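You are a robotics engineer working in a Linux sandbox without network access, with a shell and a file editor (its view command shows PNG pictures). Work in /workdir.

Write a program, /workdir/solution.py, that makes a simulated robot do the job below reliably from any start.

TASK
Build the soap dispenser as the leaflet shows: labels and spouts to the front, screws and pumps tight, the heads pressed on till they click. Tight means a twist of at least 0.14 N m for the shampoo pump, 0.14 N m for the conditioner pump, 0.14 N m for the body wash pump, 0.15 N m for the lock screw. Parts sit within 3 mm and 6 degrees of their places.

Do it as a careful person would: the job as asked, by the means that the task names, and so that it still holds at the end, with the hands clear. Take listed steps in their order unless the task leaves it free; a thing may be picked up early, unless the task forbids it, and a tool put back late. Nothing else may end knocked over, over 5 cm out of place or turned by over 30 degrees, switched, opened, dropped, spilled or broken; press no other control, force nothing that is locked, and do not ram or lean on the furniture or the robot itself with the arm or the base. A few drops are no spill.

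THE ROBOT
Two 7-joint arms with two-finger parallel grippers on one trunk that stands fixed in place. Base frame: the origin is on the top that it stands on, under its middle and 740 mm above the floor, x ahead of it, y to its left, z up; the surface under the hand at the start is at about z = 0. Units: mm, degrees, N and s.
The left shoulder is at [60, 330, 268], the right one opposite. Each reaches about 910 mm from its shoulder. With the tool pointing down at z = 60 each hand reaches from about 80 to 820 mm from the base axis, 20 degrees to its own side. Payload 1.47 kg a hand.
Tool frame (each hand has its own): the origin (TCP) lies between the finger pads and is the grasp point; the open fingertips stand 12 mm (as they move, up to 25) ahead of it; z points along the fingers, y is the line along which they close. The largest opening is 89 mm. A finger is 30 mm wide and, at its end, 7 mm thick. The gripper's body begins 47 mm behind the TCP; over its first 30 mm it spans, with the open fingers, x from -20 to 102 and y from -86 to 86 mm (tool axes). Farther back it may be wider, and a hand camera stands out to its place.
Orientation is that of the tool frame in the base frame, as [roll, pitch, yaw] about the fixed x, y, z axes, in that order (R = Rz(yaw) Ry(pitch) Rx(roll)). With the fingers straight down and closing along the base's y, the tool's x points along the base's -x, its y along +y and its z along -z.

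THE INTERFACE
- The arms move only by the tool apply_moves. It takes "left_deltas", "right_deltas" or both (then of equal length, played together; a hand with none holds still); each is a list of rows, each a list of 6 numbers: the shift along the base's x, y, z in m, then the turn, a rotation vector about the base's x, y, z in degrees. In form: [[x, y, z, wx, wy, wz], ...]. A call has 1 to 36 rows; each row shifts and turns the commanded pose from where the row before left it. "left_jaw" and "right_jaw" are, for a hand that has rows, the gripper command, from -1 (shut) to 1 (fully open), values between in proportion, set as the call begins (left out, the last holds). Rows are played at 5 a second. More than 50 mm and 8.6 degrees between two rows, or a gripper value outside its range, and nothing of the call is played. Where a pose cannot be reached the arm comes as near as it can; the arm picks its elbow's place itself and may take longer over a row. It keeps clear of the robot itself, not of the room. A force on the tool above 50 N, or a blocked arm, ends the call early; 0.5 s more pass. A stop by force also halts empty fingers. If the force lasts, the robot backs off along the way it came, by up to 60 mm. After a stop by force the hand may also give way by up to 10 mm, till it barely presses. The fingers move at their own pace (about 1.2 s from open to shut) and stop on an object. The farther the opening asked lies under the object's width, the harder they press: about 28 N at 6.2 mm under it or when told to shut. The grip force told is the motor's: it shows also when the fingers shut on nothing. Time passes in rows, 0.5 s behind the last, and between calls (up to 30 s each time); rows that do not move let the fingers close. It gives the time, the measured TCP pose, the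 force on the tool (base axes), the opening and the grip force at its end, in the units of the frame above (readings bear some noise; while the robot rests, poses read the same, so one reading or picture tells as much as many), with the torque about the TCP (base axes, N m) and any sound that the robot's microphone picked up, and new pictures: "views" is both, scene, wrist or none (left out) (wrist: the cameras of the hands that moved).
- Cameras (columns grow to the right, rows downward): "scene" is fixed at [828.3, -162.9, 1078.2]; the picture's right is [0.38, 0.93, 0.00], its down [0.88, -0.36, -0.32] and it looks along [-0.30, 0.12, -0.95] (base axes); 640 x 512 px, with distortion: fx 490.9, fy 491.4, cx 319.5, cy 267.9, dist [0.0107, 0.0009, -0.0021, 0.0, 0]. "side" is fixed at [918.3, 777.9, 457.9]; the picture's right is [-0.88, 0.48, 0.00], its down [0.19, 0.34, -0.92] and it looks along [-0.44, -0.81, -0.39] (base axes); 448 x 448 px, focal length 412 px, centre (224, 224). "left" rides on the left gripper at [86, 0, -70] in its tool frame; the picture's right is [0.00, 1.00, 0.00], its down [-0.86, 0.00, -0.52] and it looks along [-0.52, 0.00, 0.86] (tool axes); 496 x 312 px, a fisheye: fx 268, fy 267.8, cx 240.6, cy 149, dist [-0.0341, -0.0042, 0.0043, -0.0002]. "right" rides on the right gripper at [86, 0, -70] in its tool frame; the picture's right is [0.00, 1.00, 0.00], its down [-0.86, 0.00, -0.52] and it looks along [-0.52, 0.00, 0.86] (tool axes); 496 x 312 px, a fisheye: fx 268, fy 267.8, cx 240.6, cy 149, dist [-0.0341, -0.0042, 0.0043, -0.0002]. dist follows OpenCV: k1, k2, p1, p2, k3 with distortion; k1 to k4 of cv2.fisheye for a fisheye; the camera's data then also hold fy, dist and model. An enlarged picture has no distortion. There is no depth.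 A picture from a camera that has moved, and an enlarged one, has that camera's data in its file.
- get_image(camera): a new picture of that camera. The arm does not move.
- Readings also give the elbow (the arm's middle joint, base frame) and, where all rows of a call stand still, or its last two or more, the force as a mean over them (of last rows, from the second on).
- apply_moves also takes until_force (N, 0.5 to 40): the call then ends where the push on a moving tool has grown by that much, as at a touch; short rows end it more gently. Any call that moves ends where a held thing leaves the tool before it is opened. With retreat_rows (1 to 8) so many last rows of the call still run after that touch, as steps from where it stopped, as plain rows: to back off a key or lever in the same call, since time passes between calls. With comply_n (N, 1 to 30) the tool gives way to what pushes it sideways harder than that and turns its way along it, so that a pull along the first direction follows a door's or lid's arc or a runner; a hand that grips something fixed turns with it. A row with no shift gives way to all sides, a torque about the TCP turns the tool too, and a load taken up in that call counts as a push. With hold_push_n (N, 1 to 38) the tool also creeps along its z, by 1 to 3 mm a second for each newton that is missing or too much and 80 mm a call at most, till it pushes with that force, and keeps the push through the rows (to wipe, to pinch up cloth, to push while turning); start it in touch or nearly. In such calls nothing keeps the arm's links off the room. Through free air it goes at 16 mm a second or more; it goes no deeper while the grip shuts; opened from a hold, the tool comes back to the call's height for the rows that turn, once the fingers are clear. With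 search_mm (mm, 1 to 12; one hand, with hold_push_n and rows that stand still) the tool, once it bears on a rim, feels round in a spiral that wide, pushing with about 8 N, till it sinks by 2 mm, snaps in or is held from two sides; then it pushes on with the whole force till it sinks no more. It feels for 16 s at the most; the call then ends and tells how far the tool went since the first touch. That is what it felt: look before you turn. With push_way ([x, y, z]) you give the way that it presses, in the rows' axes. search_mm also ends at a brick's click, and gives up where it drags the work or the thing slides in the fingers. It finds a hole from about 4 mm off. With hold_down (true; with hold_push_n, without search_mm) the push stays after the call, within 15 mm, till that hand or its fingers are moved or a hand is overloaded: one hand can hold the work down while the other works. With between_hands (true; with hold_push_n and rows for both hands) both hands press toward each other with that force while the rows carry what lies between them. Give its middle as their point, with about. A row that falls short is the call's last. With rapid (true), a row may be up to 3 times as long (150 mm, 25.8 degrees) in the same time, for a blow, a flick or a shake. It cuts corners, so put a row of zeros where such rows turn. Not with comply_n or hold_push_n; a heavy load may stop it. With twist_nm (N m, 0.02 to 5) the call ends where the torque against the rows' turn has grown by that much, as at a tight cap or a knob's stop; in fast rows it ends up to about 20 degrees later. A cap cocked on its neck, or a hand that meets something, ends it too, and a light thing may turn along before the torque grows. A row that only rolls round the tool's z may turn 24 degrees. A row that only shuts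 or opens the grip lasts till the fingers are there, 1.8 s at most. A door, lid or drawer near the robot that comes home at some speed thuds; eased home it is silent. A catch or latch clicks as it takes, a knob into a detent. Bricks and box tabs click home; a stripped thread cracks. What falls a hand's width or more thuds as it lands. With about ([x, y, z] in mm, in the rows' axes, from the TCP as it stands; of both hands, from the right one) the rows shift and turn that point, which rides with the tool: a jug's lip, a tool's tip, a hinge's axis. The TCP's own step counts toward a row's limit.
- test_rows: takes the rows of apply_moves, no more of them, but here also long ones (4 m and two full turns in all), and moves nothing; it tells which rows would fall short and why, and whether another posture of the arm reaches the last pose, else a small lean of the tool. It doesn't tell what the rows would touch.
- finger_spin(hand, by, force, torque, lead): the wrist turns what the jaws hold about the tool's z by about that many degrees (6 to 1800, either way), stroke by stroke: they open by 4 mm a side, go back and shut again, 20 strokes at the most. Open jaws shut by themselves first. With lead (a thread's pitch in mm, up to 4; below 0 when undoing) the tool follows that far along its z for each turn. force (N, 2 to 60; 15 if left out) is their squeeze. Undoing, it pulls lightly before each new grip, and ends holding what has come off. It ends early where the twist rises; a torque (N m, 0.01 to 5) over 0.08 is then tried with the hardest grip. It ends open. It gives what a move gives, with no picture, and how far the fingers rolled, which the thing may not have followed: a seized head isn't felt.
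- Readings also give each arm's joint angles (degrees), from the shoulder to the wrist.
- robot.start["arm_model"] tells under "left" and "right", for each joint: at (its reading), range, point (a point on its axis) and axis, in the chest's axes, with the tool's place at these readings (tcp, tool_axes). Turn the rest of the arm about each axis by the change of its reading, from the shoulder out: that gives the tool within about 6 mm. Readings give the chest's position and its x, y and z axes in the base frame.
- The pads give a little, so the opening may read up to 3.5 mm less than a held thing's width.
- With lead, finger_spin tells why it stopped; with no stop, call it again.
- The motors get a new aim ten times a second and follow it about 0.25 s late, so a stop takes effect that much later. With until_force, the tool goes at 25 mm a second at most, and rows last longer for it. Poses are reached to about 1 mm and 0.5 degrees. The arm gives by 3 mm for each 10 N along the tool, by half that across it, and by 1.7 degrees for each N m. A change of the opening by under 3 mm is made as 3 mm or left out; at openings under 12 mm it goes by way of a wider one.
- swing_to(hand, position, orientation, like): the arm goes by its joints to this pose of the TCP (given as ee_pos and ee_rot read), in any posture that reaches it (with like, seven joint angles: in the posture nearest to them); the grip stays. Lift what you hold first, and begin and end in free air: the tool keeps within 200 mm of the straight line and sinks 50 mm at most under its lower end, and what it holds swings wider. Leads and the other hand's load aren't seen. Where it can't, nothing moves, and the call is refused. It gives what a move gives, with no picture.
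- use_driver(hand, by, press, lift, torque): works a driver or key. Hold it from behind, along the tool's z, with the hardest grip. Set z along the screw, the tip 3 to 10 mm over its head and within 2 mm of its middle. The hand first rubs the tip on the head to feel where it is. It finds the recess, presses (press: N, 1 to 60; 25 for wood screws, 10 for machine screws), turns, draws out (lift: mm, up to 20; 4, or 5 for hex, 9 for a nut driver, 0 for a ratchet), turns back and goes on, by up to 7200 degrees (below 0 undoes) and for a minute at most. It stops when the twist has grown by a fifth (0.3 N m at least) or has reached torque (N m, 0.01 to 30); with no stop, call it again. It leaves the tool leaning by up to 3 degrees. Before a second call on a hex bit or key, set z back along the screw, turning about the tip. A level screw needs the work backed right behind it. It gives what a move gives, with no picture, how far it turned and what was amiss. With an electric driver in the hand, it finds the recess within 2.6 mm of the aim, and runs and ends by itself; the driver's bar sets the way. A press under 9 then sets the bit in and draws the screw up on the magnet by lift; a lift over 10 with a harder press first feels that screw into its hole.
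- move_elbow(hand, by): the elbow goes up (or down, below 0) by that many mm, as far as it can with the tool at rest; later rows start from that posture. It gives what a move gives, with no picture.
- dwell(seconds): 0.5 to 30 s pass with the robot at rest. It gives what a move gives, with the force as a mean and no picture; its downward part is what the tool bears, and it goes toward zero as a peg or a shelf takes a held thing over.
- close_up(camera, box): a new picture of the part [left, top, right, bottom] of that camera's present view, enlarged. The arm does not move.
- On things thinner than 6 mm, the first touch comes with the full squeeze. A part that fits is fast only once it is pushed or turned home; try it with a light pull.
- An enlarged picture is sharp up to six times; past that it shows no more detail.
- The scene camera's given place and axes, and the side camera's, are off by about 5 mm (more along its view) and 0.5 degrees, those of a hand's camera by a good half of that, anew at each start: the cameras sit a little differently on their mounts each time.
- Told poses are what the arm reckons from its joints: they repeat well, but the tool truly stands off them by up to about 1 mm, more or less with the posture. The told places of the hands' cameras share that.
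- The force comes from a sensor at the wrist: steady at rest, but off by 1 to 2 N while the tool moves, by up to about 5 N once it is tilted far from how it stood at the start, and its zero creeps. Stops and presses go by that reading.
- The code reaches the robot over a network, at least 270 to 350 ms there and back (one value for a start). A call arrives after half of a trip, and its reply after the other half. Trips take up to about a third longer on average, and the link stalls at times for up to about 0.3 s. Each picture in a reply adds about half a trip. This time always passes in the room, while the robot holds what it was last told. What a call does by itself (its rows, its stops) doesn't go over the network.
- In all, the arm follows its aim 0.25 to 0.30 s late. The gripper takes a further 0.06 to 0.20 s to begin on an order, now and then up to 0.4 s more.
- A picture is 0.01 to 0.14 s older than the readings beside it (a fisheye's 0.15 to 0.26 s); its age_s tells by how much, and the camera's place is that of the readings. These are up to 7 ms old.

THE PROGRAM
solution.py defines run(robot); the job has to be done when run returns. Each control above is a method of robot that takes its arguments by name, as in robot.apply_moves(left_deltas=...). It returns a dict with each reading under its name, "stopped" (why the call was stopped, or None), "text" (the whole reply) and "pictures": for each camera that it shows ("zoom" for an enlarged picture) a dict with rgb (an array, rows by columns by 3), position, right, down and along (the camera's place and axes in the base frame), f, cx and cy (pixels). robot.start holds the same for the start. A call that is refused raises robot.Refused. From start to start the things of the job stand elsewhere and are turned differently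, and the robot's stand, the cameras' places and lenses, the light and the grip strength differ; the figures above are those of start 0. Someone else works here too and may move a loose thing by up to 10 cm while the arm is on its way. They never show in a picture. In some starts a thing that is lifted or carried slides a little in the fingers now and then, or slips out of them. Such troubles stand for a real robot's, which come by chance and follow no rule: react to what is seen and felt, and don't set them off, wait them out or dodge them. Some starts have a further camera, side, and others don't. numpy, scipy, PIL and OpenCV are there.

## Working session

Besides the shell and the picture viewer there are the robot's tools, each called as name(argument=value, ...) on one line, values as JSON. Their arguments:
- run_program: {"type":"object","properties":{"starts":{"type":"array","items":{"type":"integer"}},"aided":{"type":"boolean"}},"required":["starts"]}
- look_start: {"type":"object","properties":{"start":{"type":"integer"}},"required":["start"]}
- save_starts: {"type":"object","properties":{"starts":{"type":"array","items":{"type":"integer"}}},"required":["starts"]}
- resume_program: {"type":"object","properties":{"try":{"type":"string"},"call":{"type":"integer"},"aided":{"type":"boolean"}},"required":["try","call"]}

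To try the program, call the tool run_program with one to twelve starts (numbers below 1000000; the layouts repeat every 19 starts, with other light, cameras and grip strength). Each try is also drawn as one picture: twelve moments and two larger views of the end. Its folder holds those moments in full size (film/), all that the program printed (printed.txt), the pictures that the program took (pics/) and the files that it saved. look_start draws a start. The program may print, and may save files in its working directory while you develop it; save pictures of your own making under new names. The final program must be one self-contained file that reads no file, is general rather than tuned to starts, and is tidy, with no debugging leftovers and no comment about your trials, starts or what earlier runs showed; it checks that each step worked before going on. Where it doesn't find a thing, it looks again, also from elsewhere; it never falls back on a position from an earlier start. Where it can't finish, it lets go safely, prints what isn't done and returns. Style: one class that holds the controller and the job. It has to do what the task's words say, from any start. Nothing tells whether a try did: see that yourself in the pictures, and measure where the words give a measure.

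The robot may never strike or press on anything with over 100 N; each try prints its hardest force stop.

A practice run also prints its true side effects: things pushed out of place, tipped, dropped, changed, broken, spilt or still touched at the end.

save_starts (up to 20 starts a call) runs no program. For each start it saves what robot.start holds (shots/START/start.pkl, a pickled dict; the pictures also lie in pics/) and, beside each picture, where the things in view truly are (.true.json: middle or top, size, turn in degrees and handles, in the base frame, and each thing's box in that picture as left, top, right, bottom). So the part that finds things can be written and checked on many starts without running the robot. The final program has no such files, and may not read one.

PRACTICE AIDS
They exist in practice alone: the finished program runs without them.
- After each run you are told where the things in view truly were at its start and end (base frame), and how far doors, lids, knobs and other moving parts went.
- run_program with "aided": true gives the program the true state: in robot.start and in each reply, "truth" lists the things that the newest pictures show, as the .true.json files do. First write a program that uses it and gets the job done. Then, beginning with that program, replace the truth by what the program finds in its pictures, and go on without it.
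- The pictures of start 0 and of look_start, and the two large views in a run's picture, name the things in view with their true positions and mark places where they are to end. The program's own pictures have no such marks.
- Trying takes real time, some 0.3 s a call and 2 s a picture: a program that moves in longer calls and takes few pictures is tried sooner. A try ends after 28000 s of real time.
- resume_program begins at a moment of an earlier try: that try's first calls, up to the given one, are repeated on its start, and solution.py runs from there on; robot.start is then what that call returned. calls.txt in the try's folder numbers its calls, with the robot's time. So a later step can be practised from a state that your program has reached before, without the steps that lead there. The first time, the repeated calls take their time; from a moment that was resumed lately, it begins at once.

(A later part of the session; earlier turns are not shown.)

```bash
cd /workdir; for d in runs/019_*; do echo "== $d"; grep -hE "WRUNG|FAST again|SLOW slip|UNDO|REDO|BEFORE KEY|AFTER KEY|KEY steps|KEY back|TEXT" $d/log.txt | cut -c1-420; done | head -c 28000
```

```text
== runs/019_start152
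[41 948]       TEXT the right tool went since the first touch: [-1.3, -0.9, -5.8] / stopped in row 3 (right hand): it sank and bears again, or is held from two sides; the commanded pose is now the measured one
[61 1168]       TEXT the right tool went since the first touch: [0.5, -1.6, -5.2] / stopped in row 3 (right hand): it sank and bears again, or is held from two sides; the commanded pose is now the measured one
[199 2852]       TEXT stopped in row 11 (left hand): the torque grew by the amount asked; the commanded pose is now the measured one
[200 2866] WRUNG True 57.0
[205 2916] FAST again (-89.9, 57.0, 0.0, '') (-89.9, 57.0, -0.06, '')
[210 2993] SLOW slip (-49.3, 56.0, 0.11, '') (-49.3, 56.0, 0.09, '')
[230 3120] UNDO (-49.2, 56.0, 0.04, '') [(-47.4, 56.0, -0.01, ''), (-45.4, 56.0, 0.02, ''), (-43.3, 56.0, 0.03, ''), (-41.5, 56.0, 0.03, ''), (-39.4, 56.0, 0.03, ''), (-37.3, 56.0, 0.01, ''), (-35.5, 56.0, -0.03, ''), (-33.4, 56.0, -0.08, ''), (-31.6, 56.0, -0.1, ''), (-29.8, 57.0, -0.1, '')] [(-24.7, 61.0, -0.12, ''), (-19.5, 66.0, -0.1, ''), (-14.7, 70.0, -0.09, ''), (-9.4, 76.0, -0.07, ''), (-4.2, 81.0, -0.06, '')
[258 3305] REDO (10.4, 86.0, -0.03, '') [(5.6, 86.0, -0.03, ''), (0.6, 86.0, -0.02, ''), (-4.2, 84.0, 0.02, ''), (-9.3, 80.0, 0.04, '')] [(-11.3, 78.0, 0.05, ''), (-13.2, 77.0, 0.07, ''), (-15.3, 75.0, 0.08, ''), (-17.2, 74.0, 0.08, ''), (-19.2, 73.0, 0.12, ''), (-21.2, 71.0, 0.11, ''), (-23.2, 69.0, 0.13, ''), (-25.2, 68.0, 0.11, ''), (-27.2, 66.0, 0.1, ''), (-29.0, 65.0, 0.14, ''), (-31.2, 63.0, 0.15, ''), (-33.0, 
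[266 3400] UNDO stop (-49.4, 60.0, 0.04, '') [(0.16, (-37.7, 60.0, 0.04, '')), (0.12, (-28.9, 60.0, -0.1, 'S')), (0.08, (-27.7, 60.0, 0.03, 'S'))] (2.1, 89.0, -0.02, '')
[274 3499] REDO stop (10.6, 89.0, -0.03, '') [(0.07, (-10.7, 80.0, -0.06, 'S')), (0.1, (-16.2, 74.0, -0.05, 'S')), (0.13, (-22.0, 70.0, -0.02, 'S')), (0.16, (-30.9, 62.0, -0.01, 'S'))]
[283 3556]       TEXT stopped in row 2 (left hand): the torque grew by the amount asked; the commanded pose is now the measured one
[284 3565] WRUNG True 59.0
[305 3706] BEFORE KEY 59.0 [454.91 107.7  132.  ] [('lock screw', [603.0, 349.0, 16.0], 0), ('lock screw', [455.0, 107.0, 115.0], 0), ('hex key', [455.0, 108.0, 188.0], 0)]
[306 3843]       TEXT turned: 266.0 / stopped: the bit has left its recess
[306 3843] AFTER KEY 59.0 tip z 120.30051274341533
[317 3894] KEY steps (263.1, 59.0, 0.0, '') [(261.1, 59.0, 0.01, ''), (259.2, 59.0, 0.0, ''), (257.2, 59.0, 0.0, ''), (255.2, 59.0, 0.01, ''), (253.0, 59.0, 0.0, ''), (251.0, 59.0, 0.0, ''), (249.2, 59.0, 0.0, ''), (247.0, 59.0, 0.01, '')] (250.3, 59.0, 0.0, '') (250.3, 59.0, 0.0, '')
[324 3966]       TEXT 
[331 4041]       TEXT 
[337 4099]       TEXT 
== runs/019_start153
[43 1035]       TEXT the left tool went since the first touch: [0.3, 0.3, -5.7] / stopped in row 3 (left hand): it sank and bears again, or is held from two sides; the commanded pose is now the measured one
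[85 1577]       TEXT the right tool went since the first touch: [-0.9, -1.2, -5.7] / stopped in row 3 (right hand): it sank and bears again, or is held from two sides; the commanded pose is now the measured one
[208 3067]       TEXT stopped in row 3 (left hand): the torque grew by the amount asked; the commanded pose is now the measured one
[209 3082] WRUNG True 38.0
[214 3116] FAST again (267.4, 38.0, -0.06, '') (267.5, 38.0, -0.08, '')
[219 3187] SLOW slip (-52.0, 37.0, 0.03, '') (-52.0, 37.0, -0.02, '')
[239 3344] UNDO (-52.2, 37.0, 0.02, '') [(-50.3, 38.0, -0.13, ''), (-48.4, 38.0, -0.13, ''), (-46.4, 39.0, -0.16, ''), (-44.2, 40.0, -0.12, ''), (-42.4, 42.0, -0.14, ''), (-40.3, 44.0, -0.1, ''), (-38.4, 46.0, -0.11, ''), (-36.1, 48.0, -0.12, ''), (-34.2, 50.0, -0.11, ''), (-32.2, 52.0, -0.12, '')] [(-27.1, 57.0, -0.09, ''), (-22.0, 63.0, -0.07, ''), (-17.3, 68.0, -0.06, ''), (-12.0, 74.0, -0.06, ''), (-7.2, 79.0, -0
[267 3551] REDO (8.0, 84.0, -0.05, '') [(3.4, 84.0, -0.02, ''), (-1.7, 84.0, -0.03, ''), (-6.5, 82.0, 0.02, ''), (-11.8, 77.0, 0.04, '')] [(-13.7, 76.0, 0.03, ''), (-15.4, 74.0, 0.02, ''), (-17.6, 72.0, 0.04, ''), (-19.7, 71.0, 0.03, ''), (-21.3, 69.0, 0.04, ''), (-23.3, 67.0, 0.03, ''), (-25.6, 65.0, 0.04, ''), (-27.5, 63.0, 0.04, ''), (-29.7, 61.0, 0.04, ''), (-31.5, 60.0, 0.05, ''), (-33.5, 58.0, 0.07, ''), (-35.5
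[275 3660] UNDO stop (-52.6, 44.0, 0.03, '') [(0.16, (-41.0, 45.0, -0.1, '')), (0.12, (-28.7, 57.0, -0.1, '')), (0.08, (-16.9, 70.0, -0.08, ''))] (13.4, 101.0, -0.06, '')
[283 3760] REDO stop (7.9, 101.0, 0.01, '') [(0.07, (-30.6, 61.0, -0.06, 'S')), (0.1, (-34.6, 56.0, -0.07, 'S')), (0.13, (-39.8, 52.0, -0.03, 'S')), (0.16, (-47.0, 46.0, -0.01, 'S'))]
[292 3809]       TEXT stopped in row 3 (left hand): the torque grew by the amount asked; the commanded pose is now the measured one
[293 3818] WRUNG True 40.0
[314 3966] BEFORE KEY 40.0 [433.65  93.34 132.  ] [('lock screw', [608.0, 337.0, 16.0], 0), ('lock screw', [434.0, 94.0, 115.0], 0), ('hex key', [433.0, 94.0, 189.0], 1)]
[315 4045]       TEXT turned: 18.0 / stopped: the twist has grown
[315 4045] AFTER KEY 25.0 tip z 122.65378824059061
[326 4116] KEY steps (-66.9, 25.0, -0.02, '') [(-68.8, 25.0, -0.02, ''), (-70.7, 25.0, -0.02, ''), (-72.5, 25.0, 0.28, ''), (-74.4, 23.0, 0.31, ''), (-76.3, 21.0, 0.34, ''), (-78.4, 19.0, 0.35, ''), (-80.2, 17.0, 0.37, ''), (-82.2, 15.0, 0.38, '')] (-80.1, 15.0, -0.01, '') (-80.1, 15.0, -0.01, '')
[334 4230] KEY back True
[416 5175]       TEXT 
== runs/019_start156
[43 956]       TEXT the right tool went since the first touch: [-2.0, 1.4, -5.6] / stopped in row 3 (right hand): it sank and bears again, or is held from two sides; the commanded pose is now the measured one
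[63 1161]       TEXT the right tool went since the first touch: [-0.2, 0.3, -5.8] / stopped in row 3 (right hand): it sank and bears again, or is held from two sides; the commanded pose is now the measured one
[83 1354]       TEXT the right tool went since the first touch: [0.8, 0.1, -6.0] / stopped in row 3 (right hand): it sank and bears again, or is held from two sides; the commanded pose is now the measured one
[194 2764]       TEXT stopped in row 4 (left hand): the torque grew by the amount asked; the commanded pose is now the measured one
[195 2777] WRUNG True -54.0
[200 2810] FAST again (251.9, -54.0, 0.07, '') (251.9, -54.0, -0.02, '')
[205 2886] SLOW slip (-67.8, -54.0, -0.01, '') (-67.8, -54.0, -0.02, '')
[225 3019] UNDO (-68.3, -54.0, -0.04, '') [(-66.2, -54.0, -0.11, ''), (-64.3, -54.0, -0.1, ''), (-62.3, -54.0, -0.09, ''), (-60.3, -54.0, -0.1, ''), (-58.1, -54.0, -0.09, ''), (-56.1, -54.0, -0.07, ''), (-54.2, -54.0, -0.09, ''), (-52.1, -53.0, -0.05, ''), (-50.2, -53.0, -0.05, ''), (-47.9, -53.0, -0.06, '')] [(-43.2, -53.0, -0.02, ''), (-38.0, -53.0, 0.01, ''), (-33.0, -53.0, 0.01, ''), (-27.9, -53.0, 0.02, ''), (-2
[253 3193] REDO (-8.0, -52.0, -0.06, '') [(-12.5, -52.0, -0.02, ''), (-17.6, -52.0, -0.05, ''), (-22.5, -52.0, 0.05, ''), (-27.1, -52.0, 0.15, '')] [(-29.3, -53.0, 0.17, ''), (-31.1, -53.0, 0.14, ''), (-33.4, -53.0, 0.12, ''), (-35.1, -53.0, 0.13, ''), (-37.3, -53.0, 0.14, ''), (-39.2, -54.0, 0.12, ''), (-41.3, -54.0, 0.11, ''), (-43.4, -54.0, 0.09, ''), (-45.2, -54.0, 0.09, ''), (-47.3, -54.0, 0.09, ''), (-49.4, -54
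[261 3297] UNDO stop (-67.7, -54.0, -0.05, '') [(0.16, (-56.0, -53.0, -0.08, '')), (0.12, (-44.0, -53.0, -0.02, '')), (0.08, (-32.0, -53.0, 0.04, ''))] (-2.1, -36.0, -0.1, '')
[269 3377] REDO stop (-7.7, -36.0, 0.02, '') [(0.07, (-9.2, -39.0, -0.08, 'S')), (0.1, (-10.2, -40.0, -0.08, 'S')), (0.13, (-12.9, -42.0, -0.05, 'S')), (0.16, (-21.1, -49.0, -0.01, 'S'))]
[278 3446]       TEXT stopped in row 4 (left hand): the torque grew by the amount asked; the commanded pose is now the measured one
[279 3454] WRUNG True -53.0
[300 3600] BEFORE KEY -53.0 [355.18   3.2  132.  ] [('lock screw', [356.0, 3.0, 115.0], 0), ('lock screw', [588.0, 354.0, 16.0], 0), ('hex key', [355.0, 2.0, 189.0], 0)]
[301 3682]       TEXT turned: 20.0 / stopped: the twist has grown
[301 3682] AFTER KEY -70.0 tip z 122.63697642999675
[312 3744] KEY steps (260.7, -70.0, -0.01, '') [(259.2, -70.0, -0.01, ''), (257.1, -70.0, -0.01, ''), (254.9, -70.0, 0.0, ''), (253.5, -70.0, 0.19, 'S'), (251.7, -71.0, 0.33, ''), (249.7, -73.0, 0.34, ''), (247.6, -75.0, 0.37, ''), (245.6, -77.0, 0.39, '')] (247.8, -77.0, -0.01, '') (248.3, -77.0, 0.0, '')
[320 3830] KEY back True
[392 4590]       TEXT 
== runs/019_start157
[72 1646]       TEXT 
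[81 1778]       TEXT the right tool went since the first touch: [0.0, -0.6, -5.6] / stopped in row 3 (right hand): it sank and bears again, or is held from two sides; the commanded pose is now the measured one
[101 1994]       TEXT the right tool went since the first touch: [-1.2, 0.1, -5.9] / stopped in row 3 (right hand): it sank and bears again, or is held from two sides; the commanded pose is now the measured one
[112 2059]       TEXT stopped in row 4 (right hand): the held thing left the tool; the commanded pose is now the measured one
[114 2067]       TEXT 
[231 3534]       TEXT stopped in row 4 (right hand): the torque grew by the amount asked; the commanded pose is now the measured one
[232 3541]       TEXT stopped in row 2 (right hand): the torque grew by the amount asked; the commanded pose is now the measured one
[232 3541] WRUNG True 83.0
[237 3577] FAST again (-15.2, 83.0, 0.13, '') (-15.3, 82.0, 0.1, '')
[242 3636] SLOW slip (24.7, 82.0, 0.08, '') (24.7, 82.0, 0.07, '')
[262 3744] UNDO (24.8, 82.0, 0.02, '') [(26.6, 82.0, -0.05, ''), (28.3, 82.0, -0.04, ''), (30.6, 82.0, -0.04, ''), (32.5, 82.0, -0.01, ''), (34.3, 82.0, -0.01, ''), (36.6, 82.0, 0.0, ''), (38.9, 82.0, 0.01, ''), (40.5, 82.0, 0.02, ''), (42.7, 82.0, 0.04, ''), (44.7, 82.0, 0.06, '')] [(49.6, 82.0, -0.01, ''), (54.6, 82.0, -0.12, ''), (59.3, 85.0, -0.14, ''), (64.5, 90.0, -0.1, ''), (69.4, 94.0, -0.1, ''), (74.5, 100.0
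[290 3928] REDO (84.6, 100.0, -0.04, '') [(79.9, 100.0, -0.01, ''), (74.7, 100.0, -0.04, ''), (69.9, 100.0, 0.07, ''), (65.0, 97.0, 0.1, '')] [(63.2, 95.0, 0.11, ''), (61.1, 94.0, 0.12, ''), (59.3, 92.0, 0.11, ''), (57.2, 91.0, 0.13, ''), (55.1, 89.0, 0.16, ''), (53.3, 88.0, 0.15, ''), (51.3, 86.0, 0.14, ''), (49.2, 86.0, 0.15, ''), (47.3, 85.0, 0.14, ''), (45.1, 85.0, 0.15, ''), (43.3, 85.0, 0.13, ''), (41.3, 85.0, 
[298 4018] UNDO stop (24.7, 84.0, 0.01, '') [(0.16, (36.5, 84.0, 0.0, '')), (0.12, (48.7, 84.0, 0.04, '')), (0.08, (54.7, 84.0, -0.03, 'S'))] (84.3, 111.0, -0.02, '')
[306 4089] REDO stop (84.7, 111.0, -0.05, '') [(0.07, (74.4, 104.0, -0.06, 'S')), (0.1, (69.4, 100.0, -0.06, 'S')), (0.13, (64.7, 96.0, -0.03, 'S')), (0.16, (56.2, 89.0, 0.0, 'S'))]
[315 4143]       TEXT stopped in row 4 (right hand): the torque grew by the amount asked; the commanded pose is now the measured one
[316 4158] WRUNG True 85.0
[339 4319] BEFORE KEY 85.0 [486.21  91.26 132.  ] [('lock screw', [486.0, 92.0, 115.0], 0), ('lock screw', [599.0, 287.0, 16.0], 0), ('hex key', [485.0, 92.0, 189.0], 1)]
[340 4410]       TEXT turned: 19.0 / stopped: the twist has grown
[340 4410] AFTER KEY 68.0 tip z 122.61414900497476
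[351 4494] KEY steps (-84.5, 68.0, 0.0, '') [(-86.2, 68.0, 0.0, ''), (-88.4, 68.0, 0.04, ''), (-89.9, 68.0, 0.32, ''), (268.0, 66.0, 0.32, ''), (266.0, 64.0, 0.34, ''), (264.3, 62.0, 0.34, ''), (262.4, 60.0, 0.38, ''), (260.3, 58.0, 0.41, '')] (262.4, 58.0, 0.0, '') (262.4, 58.0, 0.0, '')
[359 4587] KEY back True
== runs/019_start158
[41 1109]       TEXT the right tool went since the first touch: [-0.3, -2.3, -5.7] / stopped in row 3 (right hand): it sank and bears again, or is held from two sides; the commanded pose is now the measured one
[61 1327]       TEXT the right tool went since the first touch: [1.6, -1.9, -4.9] / stopped in row 3 (right hand): it sank and bears again, or is held from two sides; the commanded pose is now the measured one
[81 1556]       TEXT the right tool went since the first touch: [-1.2, -2.0, -5.8] / stopped in row 3 (right hand): it sank and bears again, or is held from two sides; the commanded pose is now the measured one
[92 1645]       TEXT stopped in row 12 (right hand): the held thing left the tool; the commanded pose is now the measured one
[94 1653]       TEXT 
[109 1942]       TEXT stopped in row 10 (left hand): the held thing left the tool; the commanded pose is now the measured one
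[111 1949]       TEXT 
[203 3217]       TEXT 
[235 3508]       TEXT 
[238 3523]       TEXT 
== runs/019_start159
[45 1073]       TEXT the left tool went since the first touch: [-1.3, -0.1, -5.7] / stopped in row 3 (left hand): it sank and bears again, or is held from two sides; the commanded pose is now the measured one
[66 1317]       TEXT the right tool went since the first touch: [-0.6, -2.1, -5.6] / stopped in row 3 (right hand): it sank and bears again, or is held from two sides; the commanded pose is now the measured one
[86 1591]       TEXT the right tool went since the first touch: [0.3, 0.2, -6.0] / stopped in row 3 (right hand): it sank and bears again, or is held from two sides; the commanded pose is now the measured one
[126 2115]       TEXT stops so far: 1, the hardest at 50 N / stopped in row 6 (left hand): the force on the tool passed its limit at 50 N (the readings are from after the stop); the commanded pose is now the measured one
[128 2133]       TEXT stops so far: 1, the hardest at 50 N
[199 3427]       TEXT stops so far: 1, the hardest at 50 N / stopped in row 10 (left hand): the torque grew by the amount asked; the commanded pose is now the measured one
[200 3452] WRUNG True -40.0
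[205 3555] FAST again (249.6, -139.0, 0.04, '') (249.5, -139.0, -0.03, '')
[210 3666] SLOW slip (-70.2, 162.0, 0.02, '') (-70.3, 162.0, 0.0, '')
[230 3858] UNDO (-70.2, 162.0, 0.0, '') [(-68.3, 164.0, -0.02, ''), (-66.3, 165.0, 0.0, ''), (-64.5, 167.0, -0.05, ''), (-62.5, 168.0, -0.04, ''), (-60.3, 170.0, -0.05, ''), (-58.3, 171.0, -0.05, ''), (-56.3, 173.0, -0.05, ''), (-54.4, 174.0, -0.03, ''), (-52.4, 176.0, -0.05, ''), (-50.2, 177.0, 0.0, '')] [(-45.6, -178.0, -0.01, ''), (-40.2, -175.0, -0.03, ''), (-35.4, -170.0, -0.04, ''), (-30.5, -166.0, -0.01, ''), 
[258 4166] REDO (-10.3, -158.0, 0.01, '') [(-15.0, -163.0, 0.0, ''), (-20.3, -168.0, 0.0, ''), (-25.3, -172.0, 0.03, ''), (-30.5, -177.0, -0.01, '')] [(-32.3, -178.0, 0.04, ''), (-34.2, 180.0, 0.03, ''), (-36.2, 178.0, 0.06, ''), (-38.4, 176.0, 0.05, ''), (-40.3, 175.0, 0.06, ''), (-42.2, 173.0, 0.07, ''), (-44.3, 171.0, 0.05, ''), (-46.1, 169.0, 0.04, ''), (-48.2, 168.0, 0.06, ''), (-50.1, 166.0, 0.06, ''), (-52.2, 
[266 4355] UNDO stop (-70.7, 148.0, -0.02, '') [(0.16, (-58.7, 158.0, -0.01, '')), (0.12, (-46.5, 168.0, -0.02, '')), (0.08, (-34.8, 178.0, -0.04, ''))] (-4.8, -152.0, -0.05, '')
[274 4627] REDO stop (-10.0, -153.0, -0.01, '') [(0.07, (-24.6, -166.0, -0.06, 'S')), (0.1, (-43.0, 178.0, -0.03, 'S')), (0.13, (-68.0, 153.0, 0.0, 'S')), (0.16, (-80.4, 141.0, -0.1, 'S'))]
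[295 4935] WRUNG False 0.0
[310 5045]       TEXT stops so far: 1, the hardest at 50 N / stopped in row 9 (left hand): the torque grew by the amount asked; the commanded pose is now the measured one
[311 5059] WRUNG True -103.0
[333 5199] BEFORE KEY -103.0 [415.78 -98.29 132.  ] [('lock screw', [416.0, -99.0, 115.0], 0), ('lock screw', [604.0, 295.0, 16.0], 0), ('hex key', [417.0, -99.0, 188.0], 2)]
[334 5470]       TEXT stops so far: 1, the hardest at 50 N / turned: 359.0
[334 5470] AFTER KEY -104.0 tip z 121.13176709896673
[345 5506] KEY steps (267.5, -104.0, 0.0, '') [(265.5, -104.0, -0.01, ''), (263.5, -104.0, -0.01, ''), (261.7, -104.0, -0.02, ''), (259.7, -104.0, 0.0, ''), (257.5, -104.0, 0.0, ''), (255.5, -104.0, 0.0, ''), (253.7, -104.0, 0.0, ''), (251.7, -104.0, -0.01, '')] (254.5, -104.0, -0.01, '') (254.5, -104.0, -0.01, '')
[353 5602] KEY back True
== runs/019_start161
[47 1098]       TEXT the left tool went since the first touch: [0.3, -0.3, -5.9] / stopped in row 3 (left hand): it sank and bears again, or is held from two sides; the commanded pose is now the measured one
[68 1336]       TEXT the right tool went since the first touch: [-2.3, 0.0, -5.8] / stopped in row 3 (right hand): it sank and bears again, or is held from two sides; the commanded pose is now the measured one
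[88 1562]       TEXT the right tool went since the first touch: [-2.2, -0.6, -5.7] / stopped in row 3 (right hand): it sank and bears again, or is held from two sides; the commanded pose is now the measured one
[209 3002]       TEXT stopped in row 4 (right hand): the torque grew by the amount asked; the commanded pose is now the measured one
[210 3014] WRUNG True -39.0
[215 3050] FAST again (-15.7, -40.0, 0.18, '') (-15.7, -40.0, 0.08, '')
[220 3120] SLOW slip (24.5, -41.0, 0.1, '') (24.4, -41.0, 0.08, '')
[240 3251] UNDO (24.5, -41.0, 0.03, '') [(26.5, -41.0, -0.05, ''), (28.5, -41.0, -0.01, ''), (30.5, -41.0, 0.0, ''), (32.4, -41.0, 0.01, ''), (34.5, -41.0, 0.01, ''), (36.4, -41.0, 0.02, ''), (38.4, -41.0, 0.04, ''), (40.6, -41.0, 0.04, ''), (42.5, -41.0, 0.05, ''), (44.5, -41.0, 0.06, '')] [(49.6, -40.0, -0.06, ''), (54.2, -40.0, -0.15, ''), (59.0, -36.0, -0.11, ''), (64.2, -31.0, -0.08, ''), (69.2, -26.0, -0.08, ''
[268 3442] REDO (84.7, -21.0, -0.02, '') [(79.9, -21.0, -0.01, ''), (74.9, -21.0, -0.03, ''), (69.9, -21.0, 0.07, ''), (64.8, -24.0, 0.1, '')] [(63.0, -25.0, 0.1, ''), (60.9, -27.0, 0.13, ''), (58.8, -29.0, 0.11, ''), (57.0, -30.0, 0.11, ''), (54.9, -32.0, 0.14, ''), (53.1, -33.0, 0.12, ''), (51.0, -35.0, 0.13, ''), (49.2, -36.0, 0.16, ''), (47.0, -37.0, 0.18, ''), (45.2, -37.0, 0.14, ''), (42.9, -37.0, 0.11, ''), (4
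[276 3532] UNDO stop (24.2, -38.0, 0.04, '') [(0.16, (36.2, -38.0, 0.01, '')), (0.12, (48.3, -38.0, 0.03, '')), (0.08, (52.4, -38.0, 0.01, 'S'))] (82.5, -11.0, 0.0, '')
[284 3613] REDO stop (84.2, -10.0, -0.04, '') [(0.07, (73.7, -17.0, -0.05, 'S')), (0.1, (66.4, -23.0, -0.05, 'S')), (0.13, (58.4, -30.0, -0.01, 'S')), (0.16, (52.0, -35.0, 0.01, 'S'))]
[305 3798] WRUNG False -41.0
[332 4048]       TEXT stopped in row 8 (right hand): the torque grew by the amount asked; the commanded pose is now the measured one
[333 4056] WRUNG True -42.0
[356 4187] BEFORE KEY -42.0 [458.8   61.89 132.  ] [('lock screw', [459.0, 62.0, 115.0], 0), ('lock screw', [650.0, 355.0, 16.0], 0), ('hex key', [459.0, 62.0, 187.0], 0)]
[357 4292]       TEXT turned: 4.0 / stopped: the twist has grown
[357 4292] AFTER KEY -57.0 tip z 123.5101115701992
[368 4364] KEY steps (-87.6, -57.0, 0.01, '') [(-89.4, -57.0, 0.01, ''), (268.8, -57.0, 0.01, ''), (266.4, -57.0, 0.0, ''), (264.8, -58.0, 0.27, 'S'), (263.3, -59.0, 0.34, ''), (261.1, -61.0, 0.37, ''), (259.1, -63.0, 0.39, ''), (257.2, -65.0, 0.4, '')] (259.7, -65.0, -0.01, '') (259.7, -65.0, -0.01, '')
[376 4444] KEY back True
[402 4723]       TEXT 
[409 4852]       TEXT 
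== runs/019_start163
[44 1112]       TEXT the right tool went since the first touch: [-2.7, 1.2, -5.4] / stopped in row 3 (right hand): it sank and bears again, or is held from two sides; the commanded pose is now the measured one
[208 2965]       TEXT stopped in row 3 (left hand): the torque grew by the amount asked; the commanded pose is now the measured one
[209 2974]       TEXT stopped in row 2 (left hand): the torque grew by the amount asked; the commanded pose is now the measured one
[209 2974] WRUNG True -21.0
[214 3012] FAST again (-85.6, -21.0, 0.04, '') (-85.7, -21.0, -0.02, '')
[219 3077] SLOW slip (-45.5, -21.0, -0.09, '') (-45.6, -21.0, -0.07, '')
[239 3218] UNDO (-45.7, -21.0, -0.1, '') [(-44.1, -20.0, -0.16, ''), (-41.8, -18.0, -0.2, ''), (-40.0, -16.0, -0.11, ''), (-38.0, -14.0, -0.16, ''), (-36.2, -13.0, -0.13, ''), (-33.8, -10.0, -0.12, ''), (-31.9, -9.0, -0.14, ''), (-30.0, -7.0, -0.13, ''), (-28.0, -5.0, -0.12, ''), (-25.8, -2.0, -0.09, '')] [(-20.6, 3.0, -0.09, ''), (-15.9, 8.0, -0.08, ''), (-10.7, 14.0, -0.08, ''), (-5.8, 20.0, -0.08, ''), (-0.8, 25.0
[267 3429] REDO (14.3, 30.0, -0.07, '') [(9.6, 30.0, -0.07, ''), (4.8, 30.0, -0.06, ''), (-0.4, 28.0, 0.01, ''), (-5.4, 24.0, 0.0, '')] [(-7.5, 22.0, 0.01, ''), (-9.4, 21.0, 0.02, ''), (-11.2, 19.0, 0.02, ''), (-13.4, 17.0, 0.02, ''), (-15.2, 15.0, 0.01, ''), (-17.5, 13.0, 0.01, ''), (-19.4, 12.0, 0.02, ''), (-21.5, 9.0, -0.03, ''), (-23.4, 8.0, 0.01, ''), (-25.2, 6.0, 0.02, ''), (-27.3, 4.0, 0.02, ''), (-29.4, 2.0, 
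[275 3539] UNDO stop (-45.8, -11.0, 0.05, '') [(0.16, (-34.4, -7.0, -0.12, '')), (0.12, (-22.2, 5.0, -0.09, '')), (0.08, (-10.1, 17.0, -0.08, ''))] (19.7, 47.0, -0.08, '')
[283 3640] REDO stop (14.7, 47.0, 0.0, '') [(0.07, (-40.3, -7.0, 0.0, 'S')), (0.1, (-47.5, -14.0, -0.01, 'S')), (0.13, (-48.2, -15.0, -0.02, 'S')), (0.16, (-50.7, -17.0, -0.01, 'S'))]
[293 3704]       TEXT 
[313 3963]       TEXT stopped in row 3 (left hand): the torque grew by the amount asked; the commanded pose is now the measured one
[314 3974] WRUNG True -21.0
[335 4111] BEFORE KEY -21.0 [444.59 147.03 132.  ] [('lock screw', [445.0, 147.0, 115.0], 0), ('lock screw', [655.0, 348.0, 16.0], 0), ('hex key', [446.0, 147.0, 188.0], 0)]
[336 4181]       TEXT turned: 4.0 / stopped: the twist has grown
[336 4181] AFTER KEY -36.0 tip z 124.02864711555661
[347 4250] KEY steps (-66.8, -36.0, -0.03, '') [(-68.8, -36.0, -0.03, ''), (-70.6, -36.0, -0.04, ''), (-72.7, -36.0, 0.09, ''), (-74.6, -37.0, 0.32, ''), (-76.3, -39.0, 0.32, ''), (-78.5, -41.0, 0.33, ''), (-80.3, -43.0, 0.34, ''), (-82.4, -45.0, 0.38, '')] (-80.2, -45.0, -0.02, '') (-80.1, -45.0, -0.02, '')
[355 4336] KEY back True
[427 5135]       TEXT 
== runs/019_start164
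[41 1065]       TEXT the right tool went since the first touch: [0.0, -1.1, -5.8] / stopped in row 3 (right hand): it sank and bears again, or is held from two sides; the commanded pose is now the measured one
[81 1485]       TEXT the right tool went since the first touch: [-0.5, -1.5, -5.6] / stopped in row 3 (right hand): it sank and bears again, or is held from two sides; the commanded pose is now the measured one
[195 2877]       TEXT stopped in row 3 (left hand): the torque grew by the amount asked; the commanded pose is now the measured one
[196 2890] WRUNG True 161.0
[201 2927] FAST again (267.5, 161.0, -0.02, '') (267.4, 161.0, -0.04, '')
[206 2991] SLOW slip (-52.1, 161.0, 0.1, '') (-52.2, 161.0, 0.08, '')
[226 3140] UNDO (-52.6, 161.0, 0.05, '') [(-50.6, 161.0, -0.02, ''), (-48.9, 161.0, -0.07, ''), (-46.8, 161.0, -0.12, ''), (-44.9, 161.0, -0.1, ''), (-42.9, 162.0, -0.14, ''), (-40.8, 165.0, -0.11, ''), (-38.9, 166.0, -0.11, ''), (-36.9, 168.0, -0.1, ''), (-34.9, 170.0, -0.1, ''), (-32.8, 173.0, -0.09, '')] [(-27.5, 178.0, -0.06, ''), (-22.6, -177.0, -0.07, ''), (-17.7, -172.0, -0.04, ''), (-12.6, -166.0, -0.05, ''),
[254 3358] REDO (7.8, -156.0, -0.04, '') [(2.8, -156.0, -0.05, ''), (-2.2, -156.0, -0.03, ''), (-7.2, -158.0, 0.04, ''), (-12.0, -163.0, 0.02, '')] [(-14.2, -165.0, 0.02, ''), (-16.1, -167.0, 0.02, ''), (-18.1, -169.0, 0.02, ''), (-20.1, -171.0, 0.02, ''), (-22.2, -173.0, 0.03, ''), (-24.1, -175.0, 0.03, ''), (-26.2, -176.0, 0.05, ''), (-28.2, -178.0, 0.04, ''), (-30.3, -180.0, 0.08, ''), (-32.2, 179.0, 0.07, ''), (-
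[262 3438] UNDO stop (-52.7, 165.0, 0.09, '') [(0.16, (-41.2, 165.0, -0.04, 'S')), (0.12, (-40.5, 167.0, 0.01, 'S')), (0.08, (-40.5, 168.0, -0.11, 'S'))] (-10.5, -163.0, -0.01, '')
[270 3536] REDO stop (7.6, -163.0, -0.01, '') [(0.07, (-25.4, -176.0, -0.05, 'S')), (0.1, (-33.8, 177.0, -0.05, 'S')), (0.13, (-37.4, 174.0, -0.02, 'S')), (0.16, (-45.4, 168.0, 0.03, 'S'))]
[278 3598]       TEXT stopped in row 3 (left hand): the held thing left the tool; the commanded pose is now the measured one
[280 3609]       TEXT 
[300 3860]       TEXT stopped in row 3 (left hand): the torque grew by the amount asked; the commanded pose is now the measured one
[301 3871] WRUNG True 162.0
[322 4011] BEFORE KEY 162.0 [452.73  80.57 132.  ] [('lock screw', [452.0, 81.0, 115.0], 0), ('lock screw', [642.0, 294.0, 16.0], 0), ('hex key', [452.0, 81.0, 188.0], 0)]
[323 4090]       TEXT turned: 4.0 / stopped: the twist has grown
[323 4090] AFTER KEY 147.0 tip z 123.2161679338251
[334 4154] KEY steps (-65.2, 147.0, -0.01, '') [(-66.9, 147.0, -0.01, ''), (-68.9, 147.0, -0.01, ''), (-70.5, 147.0, 0.23, ''), (-72.7, 145.0, 0.3, ''), (-74.6, 143.0, 0.33, ''), (-76.7, 141.0, 0.34, ''), (-78.5, 139.0, 0.38, ''), (-80.5, 137.0, 0.39, '')] (-78.0, 137.0, -0.01, '') (-78.1, 137.0, -0.01, '')
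[342 4239] KEY back True
[353 4323]       TEXT 
[360 4445]       TEXT 
[410 4981]       TEXT 
== runs/019_start165
[42 1120]       TEXT the right tool went since the first touch: [-2.2, -0.5, -5.3] / stopped in row 3 (right hand): it sank and bears again, or is held from two sides; the commanded pose is now the measured one
[62 1320]       TEXT the right tool went since the first touch: [0.6, -0.2, -6.2] / stopped in row 3 (right hand): it sank and bears again, or is held from two sides; the commanded pose is now the measured one
[193 2893]       TEXT stopped in row 3 (right hand): the torque grew by the amount asked; the commanded pose is now the measured one
[194 2907] WRUNG True -56.0
[199 2951] FAST again (-12.6, -56.0, 0.01, '') (-12.7, -56.0, -0.05, '')
[204 3025] SLOW slip (27.9, -57.0, 0.14, '') (27.8, -57.0, 0.12, '')
[224 3172] UNDO (27.6, -57.0, 0.09, '') [(29.4, -57.0, 0.0, ''), (31.3, -57.0, -0.03, ''), (33.1, -57.0, -0.06, ''), (35.1, -56.0, -0.08, ''), (37.1, -56.0, -0.13, ''), (39.0, -55.0, -0.12, ''), (41.0, -54.0, -0.15, ''), (42.9, -52.0, -0.11, ''), (45.1, -50.0, -0.1, ''), (47.2, -48.0, -0.09, '')] [(52.1, -43.0, -0.09, ''), (57.2, -38.0, -0.08, ''), (62.2, -33.0, -0.06, ''), (67.4, -27.0, -0.03, ''), (72.2, -22.0, -0.
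[252 3388] REDO (87.7, -16.0, -0.04, '') [(82.6, -16.0, -0.01, ''), (77.8, -16.0, -0.02, ''), (72.9, -18.0, 0.04, ''), (67.7, -23.0, 0.05, '')] [(65.8, -25.0, 0.06, ''), (64.0, -26.0, 0.06, ''), (61.8, -28.0, 0.05, ''), (59.8, -30.0, 0.06, ''), (58.0, -31.0, 0.06, ''), (55.8, -33.0, 0.06, ''), (53.9, -35.0, 0.07, ''), (51.9, -37.0, 0.08, ''), (50.0, -38.0, 0.1, ''), (48.1, -40.0, 0.09, ''), (46.0, -41.0, 0.1, ''), (4
[260 3523] UNDO stop (27.9, -53.0, 0.09, '') [(0.16, (39.4, -53.0, -0.12, '')), (0.12, (51.5, -42.0, -0.07, '')), (0.08, (63.4, -30.0, -0.03, ''))] (94.0, 1.0, -0.01, '')
[268 3608] REDO stop (87.2, 1.0, 0.04, '') [(0.07, (45.5, -42.0, 0.01, 'S')), (0.1, (44.0, -45.0, -0.02, 'S')), (0.13, (42.2, -47.0, -0.03, 'S')), (0.16, (38.2, -49.0, 0.02, 'S'))]
[278 3673]       TEXT 
[298 3940]       TEXT stopped in row 3 (right hand): the torque grew by the amount asked; the commanded pose is now the measured one
[299 3948]       TEXT stopped in row 2 (right hand): the torque grew by the amount asked; the commanded pose is now the measured one
[299 3948] WRUNG True -56.0
[323 4112] BEFORE KEY -56.0 [478.01 128.44 132.  ] [('lock screw', [479.0, 128.0, 115.0], 0), ('hex key', [479.0, 129.0, 187.0], 0)]
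[324 4192]       TEXT turned: 4.0 / stopped: the twist has grown
[324 4192] AFTER KEY -69.0 tip z 124.30589052970716
[335 4261] KEY steps (-42.6, -69.0, 0.01, '') [(-44.4, -69.0, 0.0, ''), (-46.3, -69.0, 0.13, ''), (-48.1, -71.0, 0.3, ''), (-49.9, -72.0, 0.32, ''), (-51.9, -74.0, 0.35, ''), (-54.1, -76.0, 0.35, ''), (-56.0, -78.0, 0.38, ''), (-58.0, -80.0, 0.4, '')] (-55.8, -80.0, 0.0, '') (-55.8, -80.0, 0.0, '')
[343 4381] KEY back True
[394 4915]       TEXT 
[401 5075]       TEXT 
[403 5082]       TEXT 
[408 5251]       TEXT 
[409 5254]       TEXT 
== runs/019_start168
[42 1109]       TEXT the left tool went since the first touch: [-0.6, -0.1, -5.8] / stopped in row 3 (left hand): it sank and bears again, or is held from two sides; the commanded pose is now the measured one
[64 1330]       TEXT the right tool went since the first touch: [0.7, 0.5, -6.0] / stopped in row 3 (right hand): it sank and bears again, or is held from two sides; the commanded pose is now the measured one
[193 2829]       TEXT stopped in row 10 (left hand): the torque grew by the amount asked; the commanded pose is now the measured one
[194
```

```bash
cd /workdir; for d in runs/019_start168 runs/019_start169; do echo "== $d"; grep -hE "WRUNG|BEFORE KEY|AFTER KEY|KEY steps|KEY back|turned:" $d/log.txt | cut -c1-420; done; echo; for d in runs/019_*; do echo "== $d $(grep -h LAYOUT $d/log.txt)"; grep -hE "PRESSED|HEAD |FAILED|END" $d/log.txt | cut -c1-200; done
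```

```text
== runs/019_start168
[194 2841] WRUNG True -27.0
[278 3460] WRUNG True -26.0
[299 3588] BEFORE KEY -26.0 [581.41 146.24 132.  ] [('lock screw', [582.0, 146.0, 115.0], 0), ('lock screw', [633.0, 363.0, 16.0], 0), ('hex key', [581.0, 147.0, 188.0], 1)]
[300 3668]       TEXT turned: 4.0 / stopped: the twist has grown
[300 3668] AFTER KEY -41.0 tip z 122.73451934545193
[311 3719] KEY steps (-72.9, -41.0, -0.01, '') [(-74.9, -41.0, 0.0, ''), (-76.9, -41.0, 0.02, ''), (-78.7, -42.0, 0.3, ''), (-80.4, -43.0, 0.34, ''), (-82.4, -45.0, 0.33, ''), (-84.6, -48.0, 0.37, ''), (-86.5, -49.0, 0.38, ''), (-88.4, -50.0, 0.38, '')] (-86.2, -51.0, 0.0, '') (-86.2, -51.0, 0.0, '')
[325 3821] BEFORE KEY 90.0 [632.87 455.91  12.  ] [('lock screw', [582.0, 146.0, 115.0], 0), ('lock screw', [633.0, 363.0, 16.0], 0), ('hex key', [634.0, 456.0, 69.0], 0)]
[326 4304]       TEXT turned: 0.0 / stopped: the bit has found no recess
[326 4304] AFTER KEY 90.0 tip z 2.8066531176054923
[337 4391] KEY steps (-2.6, 90.0, 0.0, '') [(-4.4, 90.0, 0.0, ''), (-6.4, 90.0, 0.01, ''), (-8.4, 90.0, 0.01, ''), (-10.7, 90.0, 0.01, ''), (-12.5, 90.0, 0.02, ''), (-14.5, 90.0, 0.01, ''), (-16.3, 90.0, 0.02, ''), (-18.6, 90.0, 0.02, '')] (-15.5, 90.0, 0.0, '') (-15.5, 90.0, 0.01, '')
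== runs/019_start169
[212 3307] WRUNG True 0.0
[296 3985] WRUNG False 4.0
[312 4091] WRUNG True -1.0
[346 4417] BEFORE KEY -1.0 [593.22 166.07 132.  ] [('lock screw', [593.0, 167.0, 115.0], 0), ('lock screw', [638.0, 390.0, 16.0], 0), ('hex key', [591.0, 167.0, 189.0], 4)]
[347 4632]       TEXT turned: 351.0 / stopped: it turns freely and follows no thread
[347 4632] AFTER KEY -1.0 tip z 126.62534730811092
[358 4668] KEY steps (191.3, -1.0, -0.01, '') [(189.7, -1.0, -0.01, ''), (187.7, -1.0, -0.02, ''), (185.7, -1.0, -0.02, ''), (183.7, -1.0, 0.0, ''), (181.5, -1.0, -0.01, ''), (179.5, -1.0, -0.01, ''), (177.3, -1.0, -0.01, ''), (175.5, -1.0, -0.02, '')] (178.5, -1.0, -0.01, '') (178.5, -1.0, -0.01, '')

== runs/019_start152 [0 0] LAYOUT 0
[322 3948] FAILED key the key met something over its place
[329 4027] FAILED key the left hand does not reach [601. 398. 141.]
[342 4143] END ['key']
== runs/019_start153 [0 0] LAYOUT 1
[355 4484] PRESSED mode 1 False -10.0
[368 4637] HEAD 1 False
[386 4820] PRESSED mode 2 False 5.4
[394 4905] HEAD 2 True
[412 5152] PRESSED mode 0 True -1.2
[415 5170] HEAD 0 True
[418 5188] END []
== runs/019_start156 [0 0] LAYOUT 4
[341 4058] PRESSED mode 1 True -10.2
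[344 4080] HEAD 1 True
[362 4259] PRESSED mode 2 False 7.3
[370 4347] HEAD 2 True
[388 4570] PRESSED mode 0 True -0.2
[391 4586] HEAD 0 True
[394 4604] END []
== runs/019_start157 [0 1] LAYOUT 5
[70 1635] FAILED the green flask the green flask does not go into its place
[112 2059] FAILED the yoke the yoke slipped out of the fingers
[382 4815] PRESSED mode 2 False 7.1
[390 4894] HEAD 2 True
== runs/019_start158 [0 0] LAYOUT 6
[92 1645] FAILED the yoke the yoke slipped out of the fingers
[109 1942] FAILED the yoke the yoke slipped out of the fingers
[132 2281] PRESSED mode 0 False -9.9
[145 2451] HEAD 0 False
[163 2735] PRESSED mode 1 False -9.9
[176 2904] HEAD 1 False
[194 3160] PRESSED mode 2 False 7.6
[201 3206] FAILED blue head the blue head does not sit in its place
[226 3452] PRESSED mode 2 False 8.6
[233 3496] FAILED blue head the blue head does not sit in its place
[238 3523] END ['the yoke', 'blue head']
== runs/019_start159 [0 0] LAYOUT 7
[126 2115] FAILED the first screw the left hand was stopped: stopped in row 6 (left hand): the force on the tool passed its limit at 50 N (the readings are from after the stop); the commanded pose is 
[374 5843] PRESSED mode 1 True -9.8
[377 5862] HEAD 1 True
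[395 6068] PRESSED mode 2 False 5.7
== runs/019_start161 [0 0] LAYOUT 9
[397 4702] PRESSED mode 0 True -9.9
[400 4716] HEAD 0 True
[400 4716] FAILED green head there is no way to grip the green head
[407 4782] FAILED green head there is no way to grip the green head
[427 5052] PRESSED mode 2 False 8.2
== runs/019_start163 [0 0] LAYOUT 11
[291 3691] FAILED tightening the first screw the fingers did not close on the screw
[376 4568] PRESSED mode 2 False 5.5
[384 4651] HEAD 2 True
[402 4880] PRESSED mode 0 True -10.7
[405 4914] HEAD 0 True
[423 5110] PRESSED mode 1 True -0.0
[426 5130] HEAD 1 True
[429 5144] END []
== runs/019_start164 [0 1] LAYOUT 12
[278 3598] FAILED tightening the first screw the fingers did not close on the screw
[351 4314] FAILED orange head the orange head is not where it should be
[358 4382] FAILED orange head there is no way to grip the orange head
[379 4674] PRESSED mode 1 True -10.3
[382 4701] HEAD 1 True
[400 4899] PRESSED mode 2 False 6.4
[409 4977] HEAD 2 True
[412 4994] END ['orange head']
== runs/019_start165 [0 0] LAYOUT 13
[276 3661] FAILED tightening the first screw the fingers did not close on the screw
[364 4632] PRESSED mode 1 True -10.7
[367 4661] HEAD 1 True
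[385 4860] PRESSED mode 2 False 8.2
[392 4907] FAILED green head the green head is not where it should be
[399 5008] FAILED green head there is no way to grip the green head
[401 5076] FAILED blue head there is no way to grip the blue head
[406 5189] FAILED blue head there is no way to grip the blue head
[409 5254] END ['green head', 'blue head']
== runs/019_start168 [0 1] LAYOUT 16
[316 3763] FAILED key the key met something over its place
[342 4442] FAILED key the key met something over its place
[355 4562] END ['key']
== runs/019_start169 [0 1] LAYOUT 17
[15 515] FAILED finding the parts the left camera does not show the stand where it was
[325 4175] FAILED key the key is not where it should be
[363 4705] FAILED key the key met something over its place
[376 4836] END ['key']
```

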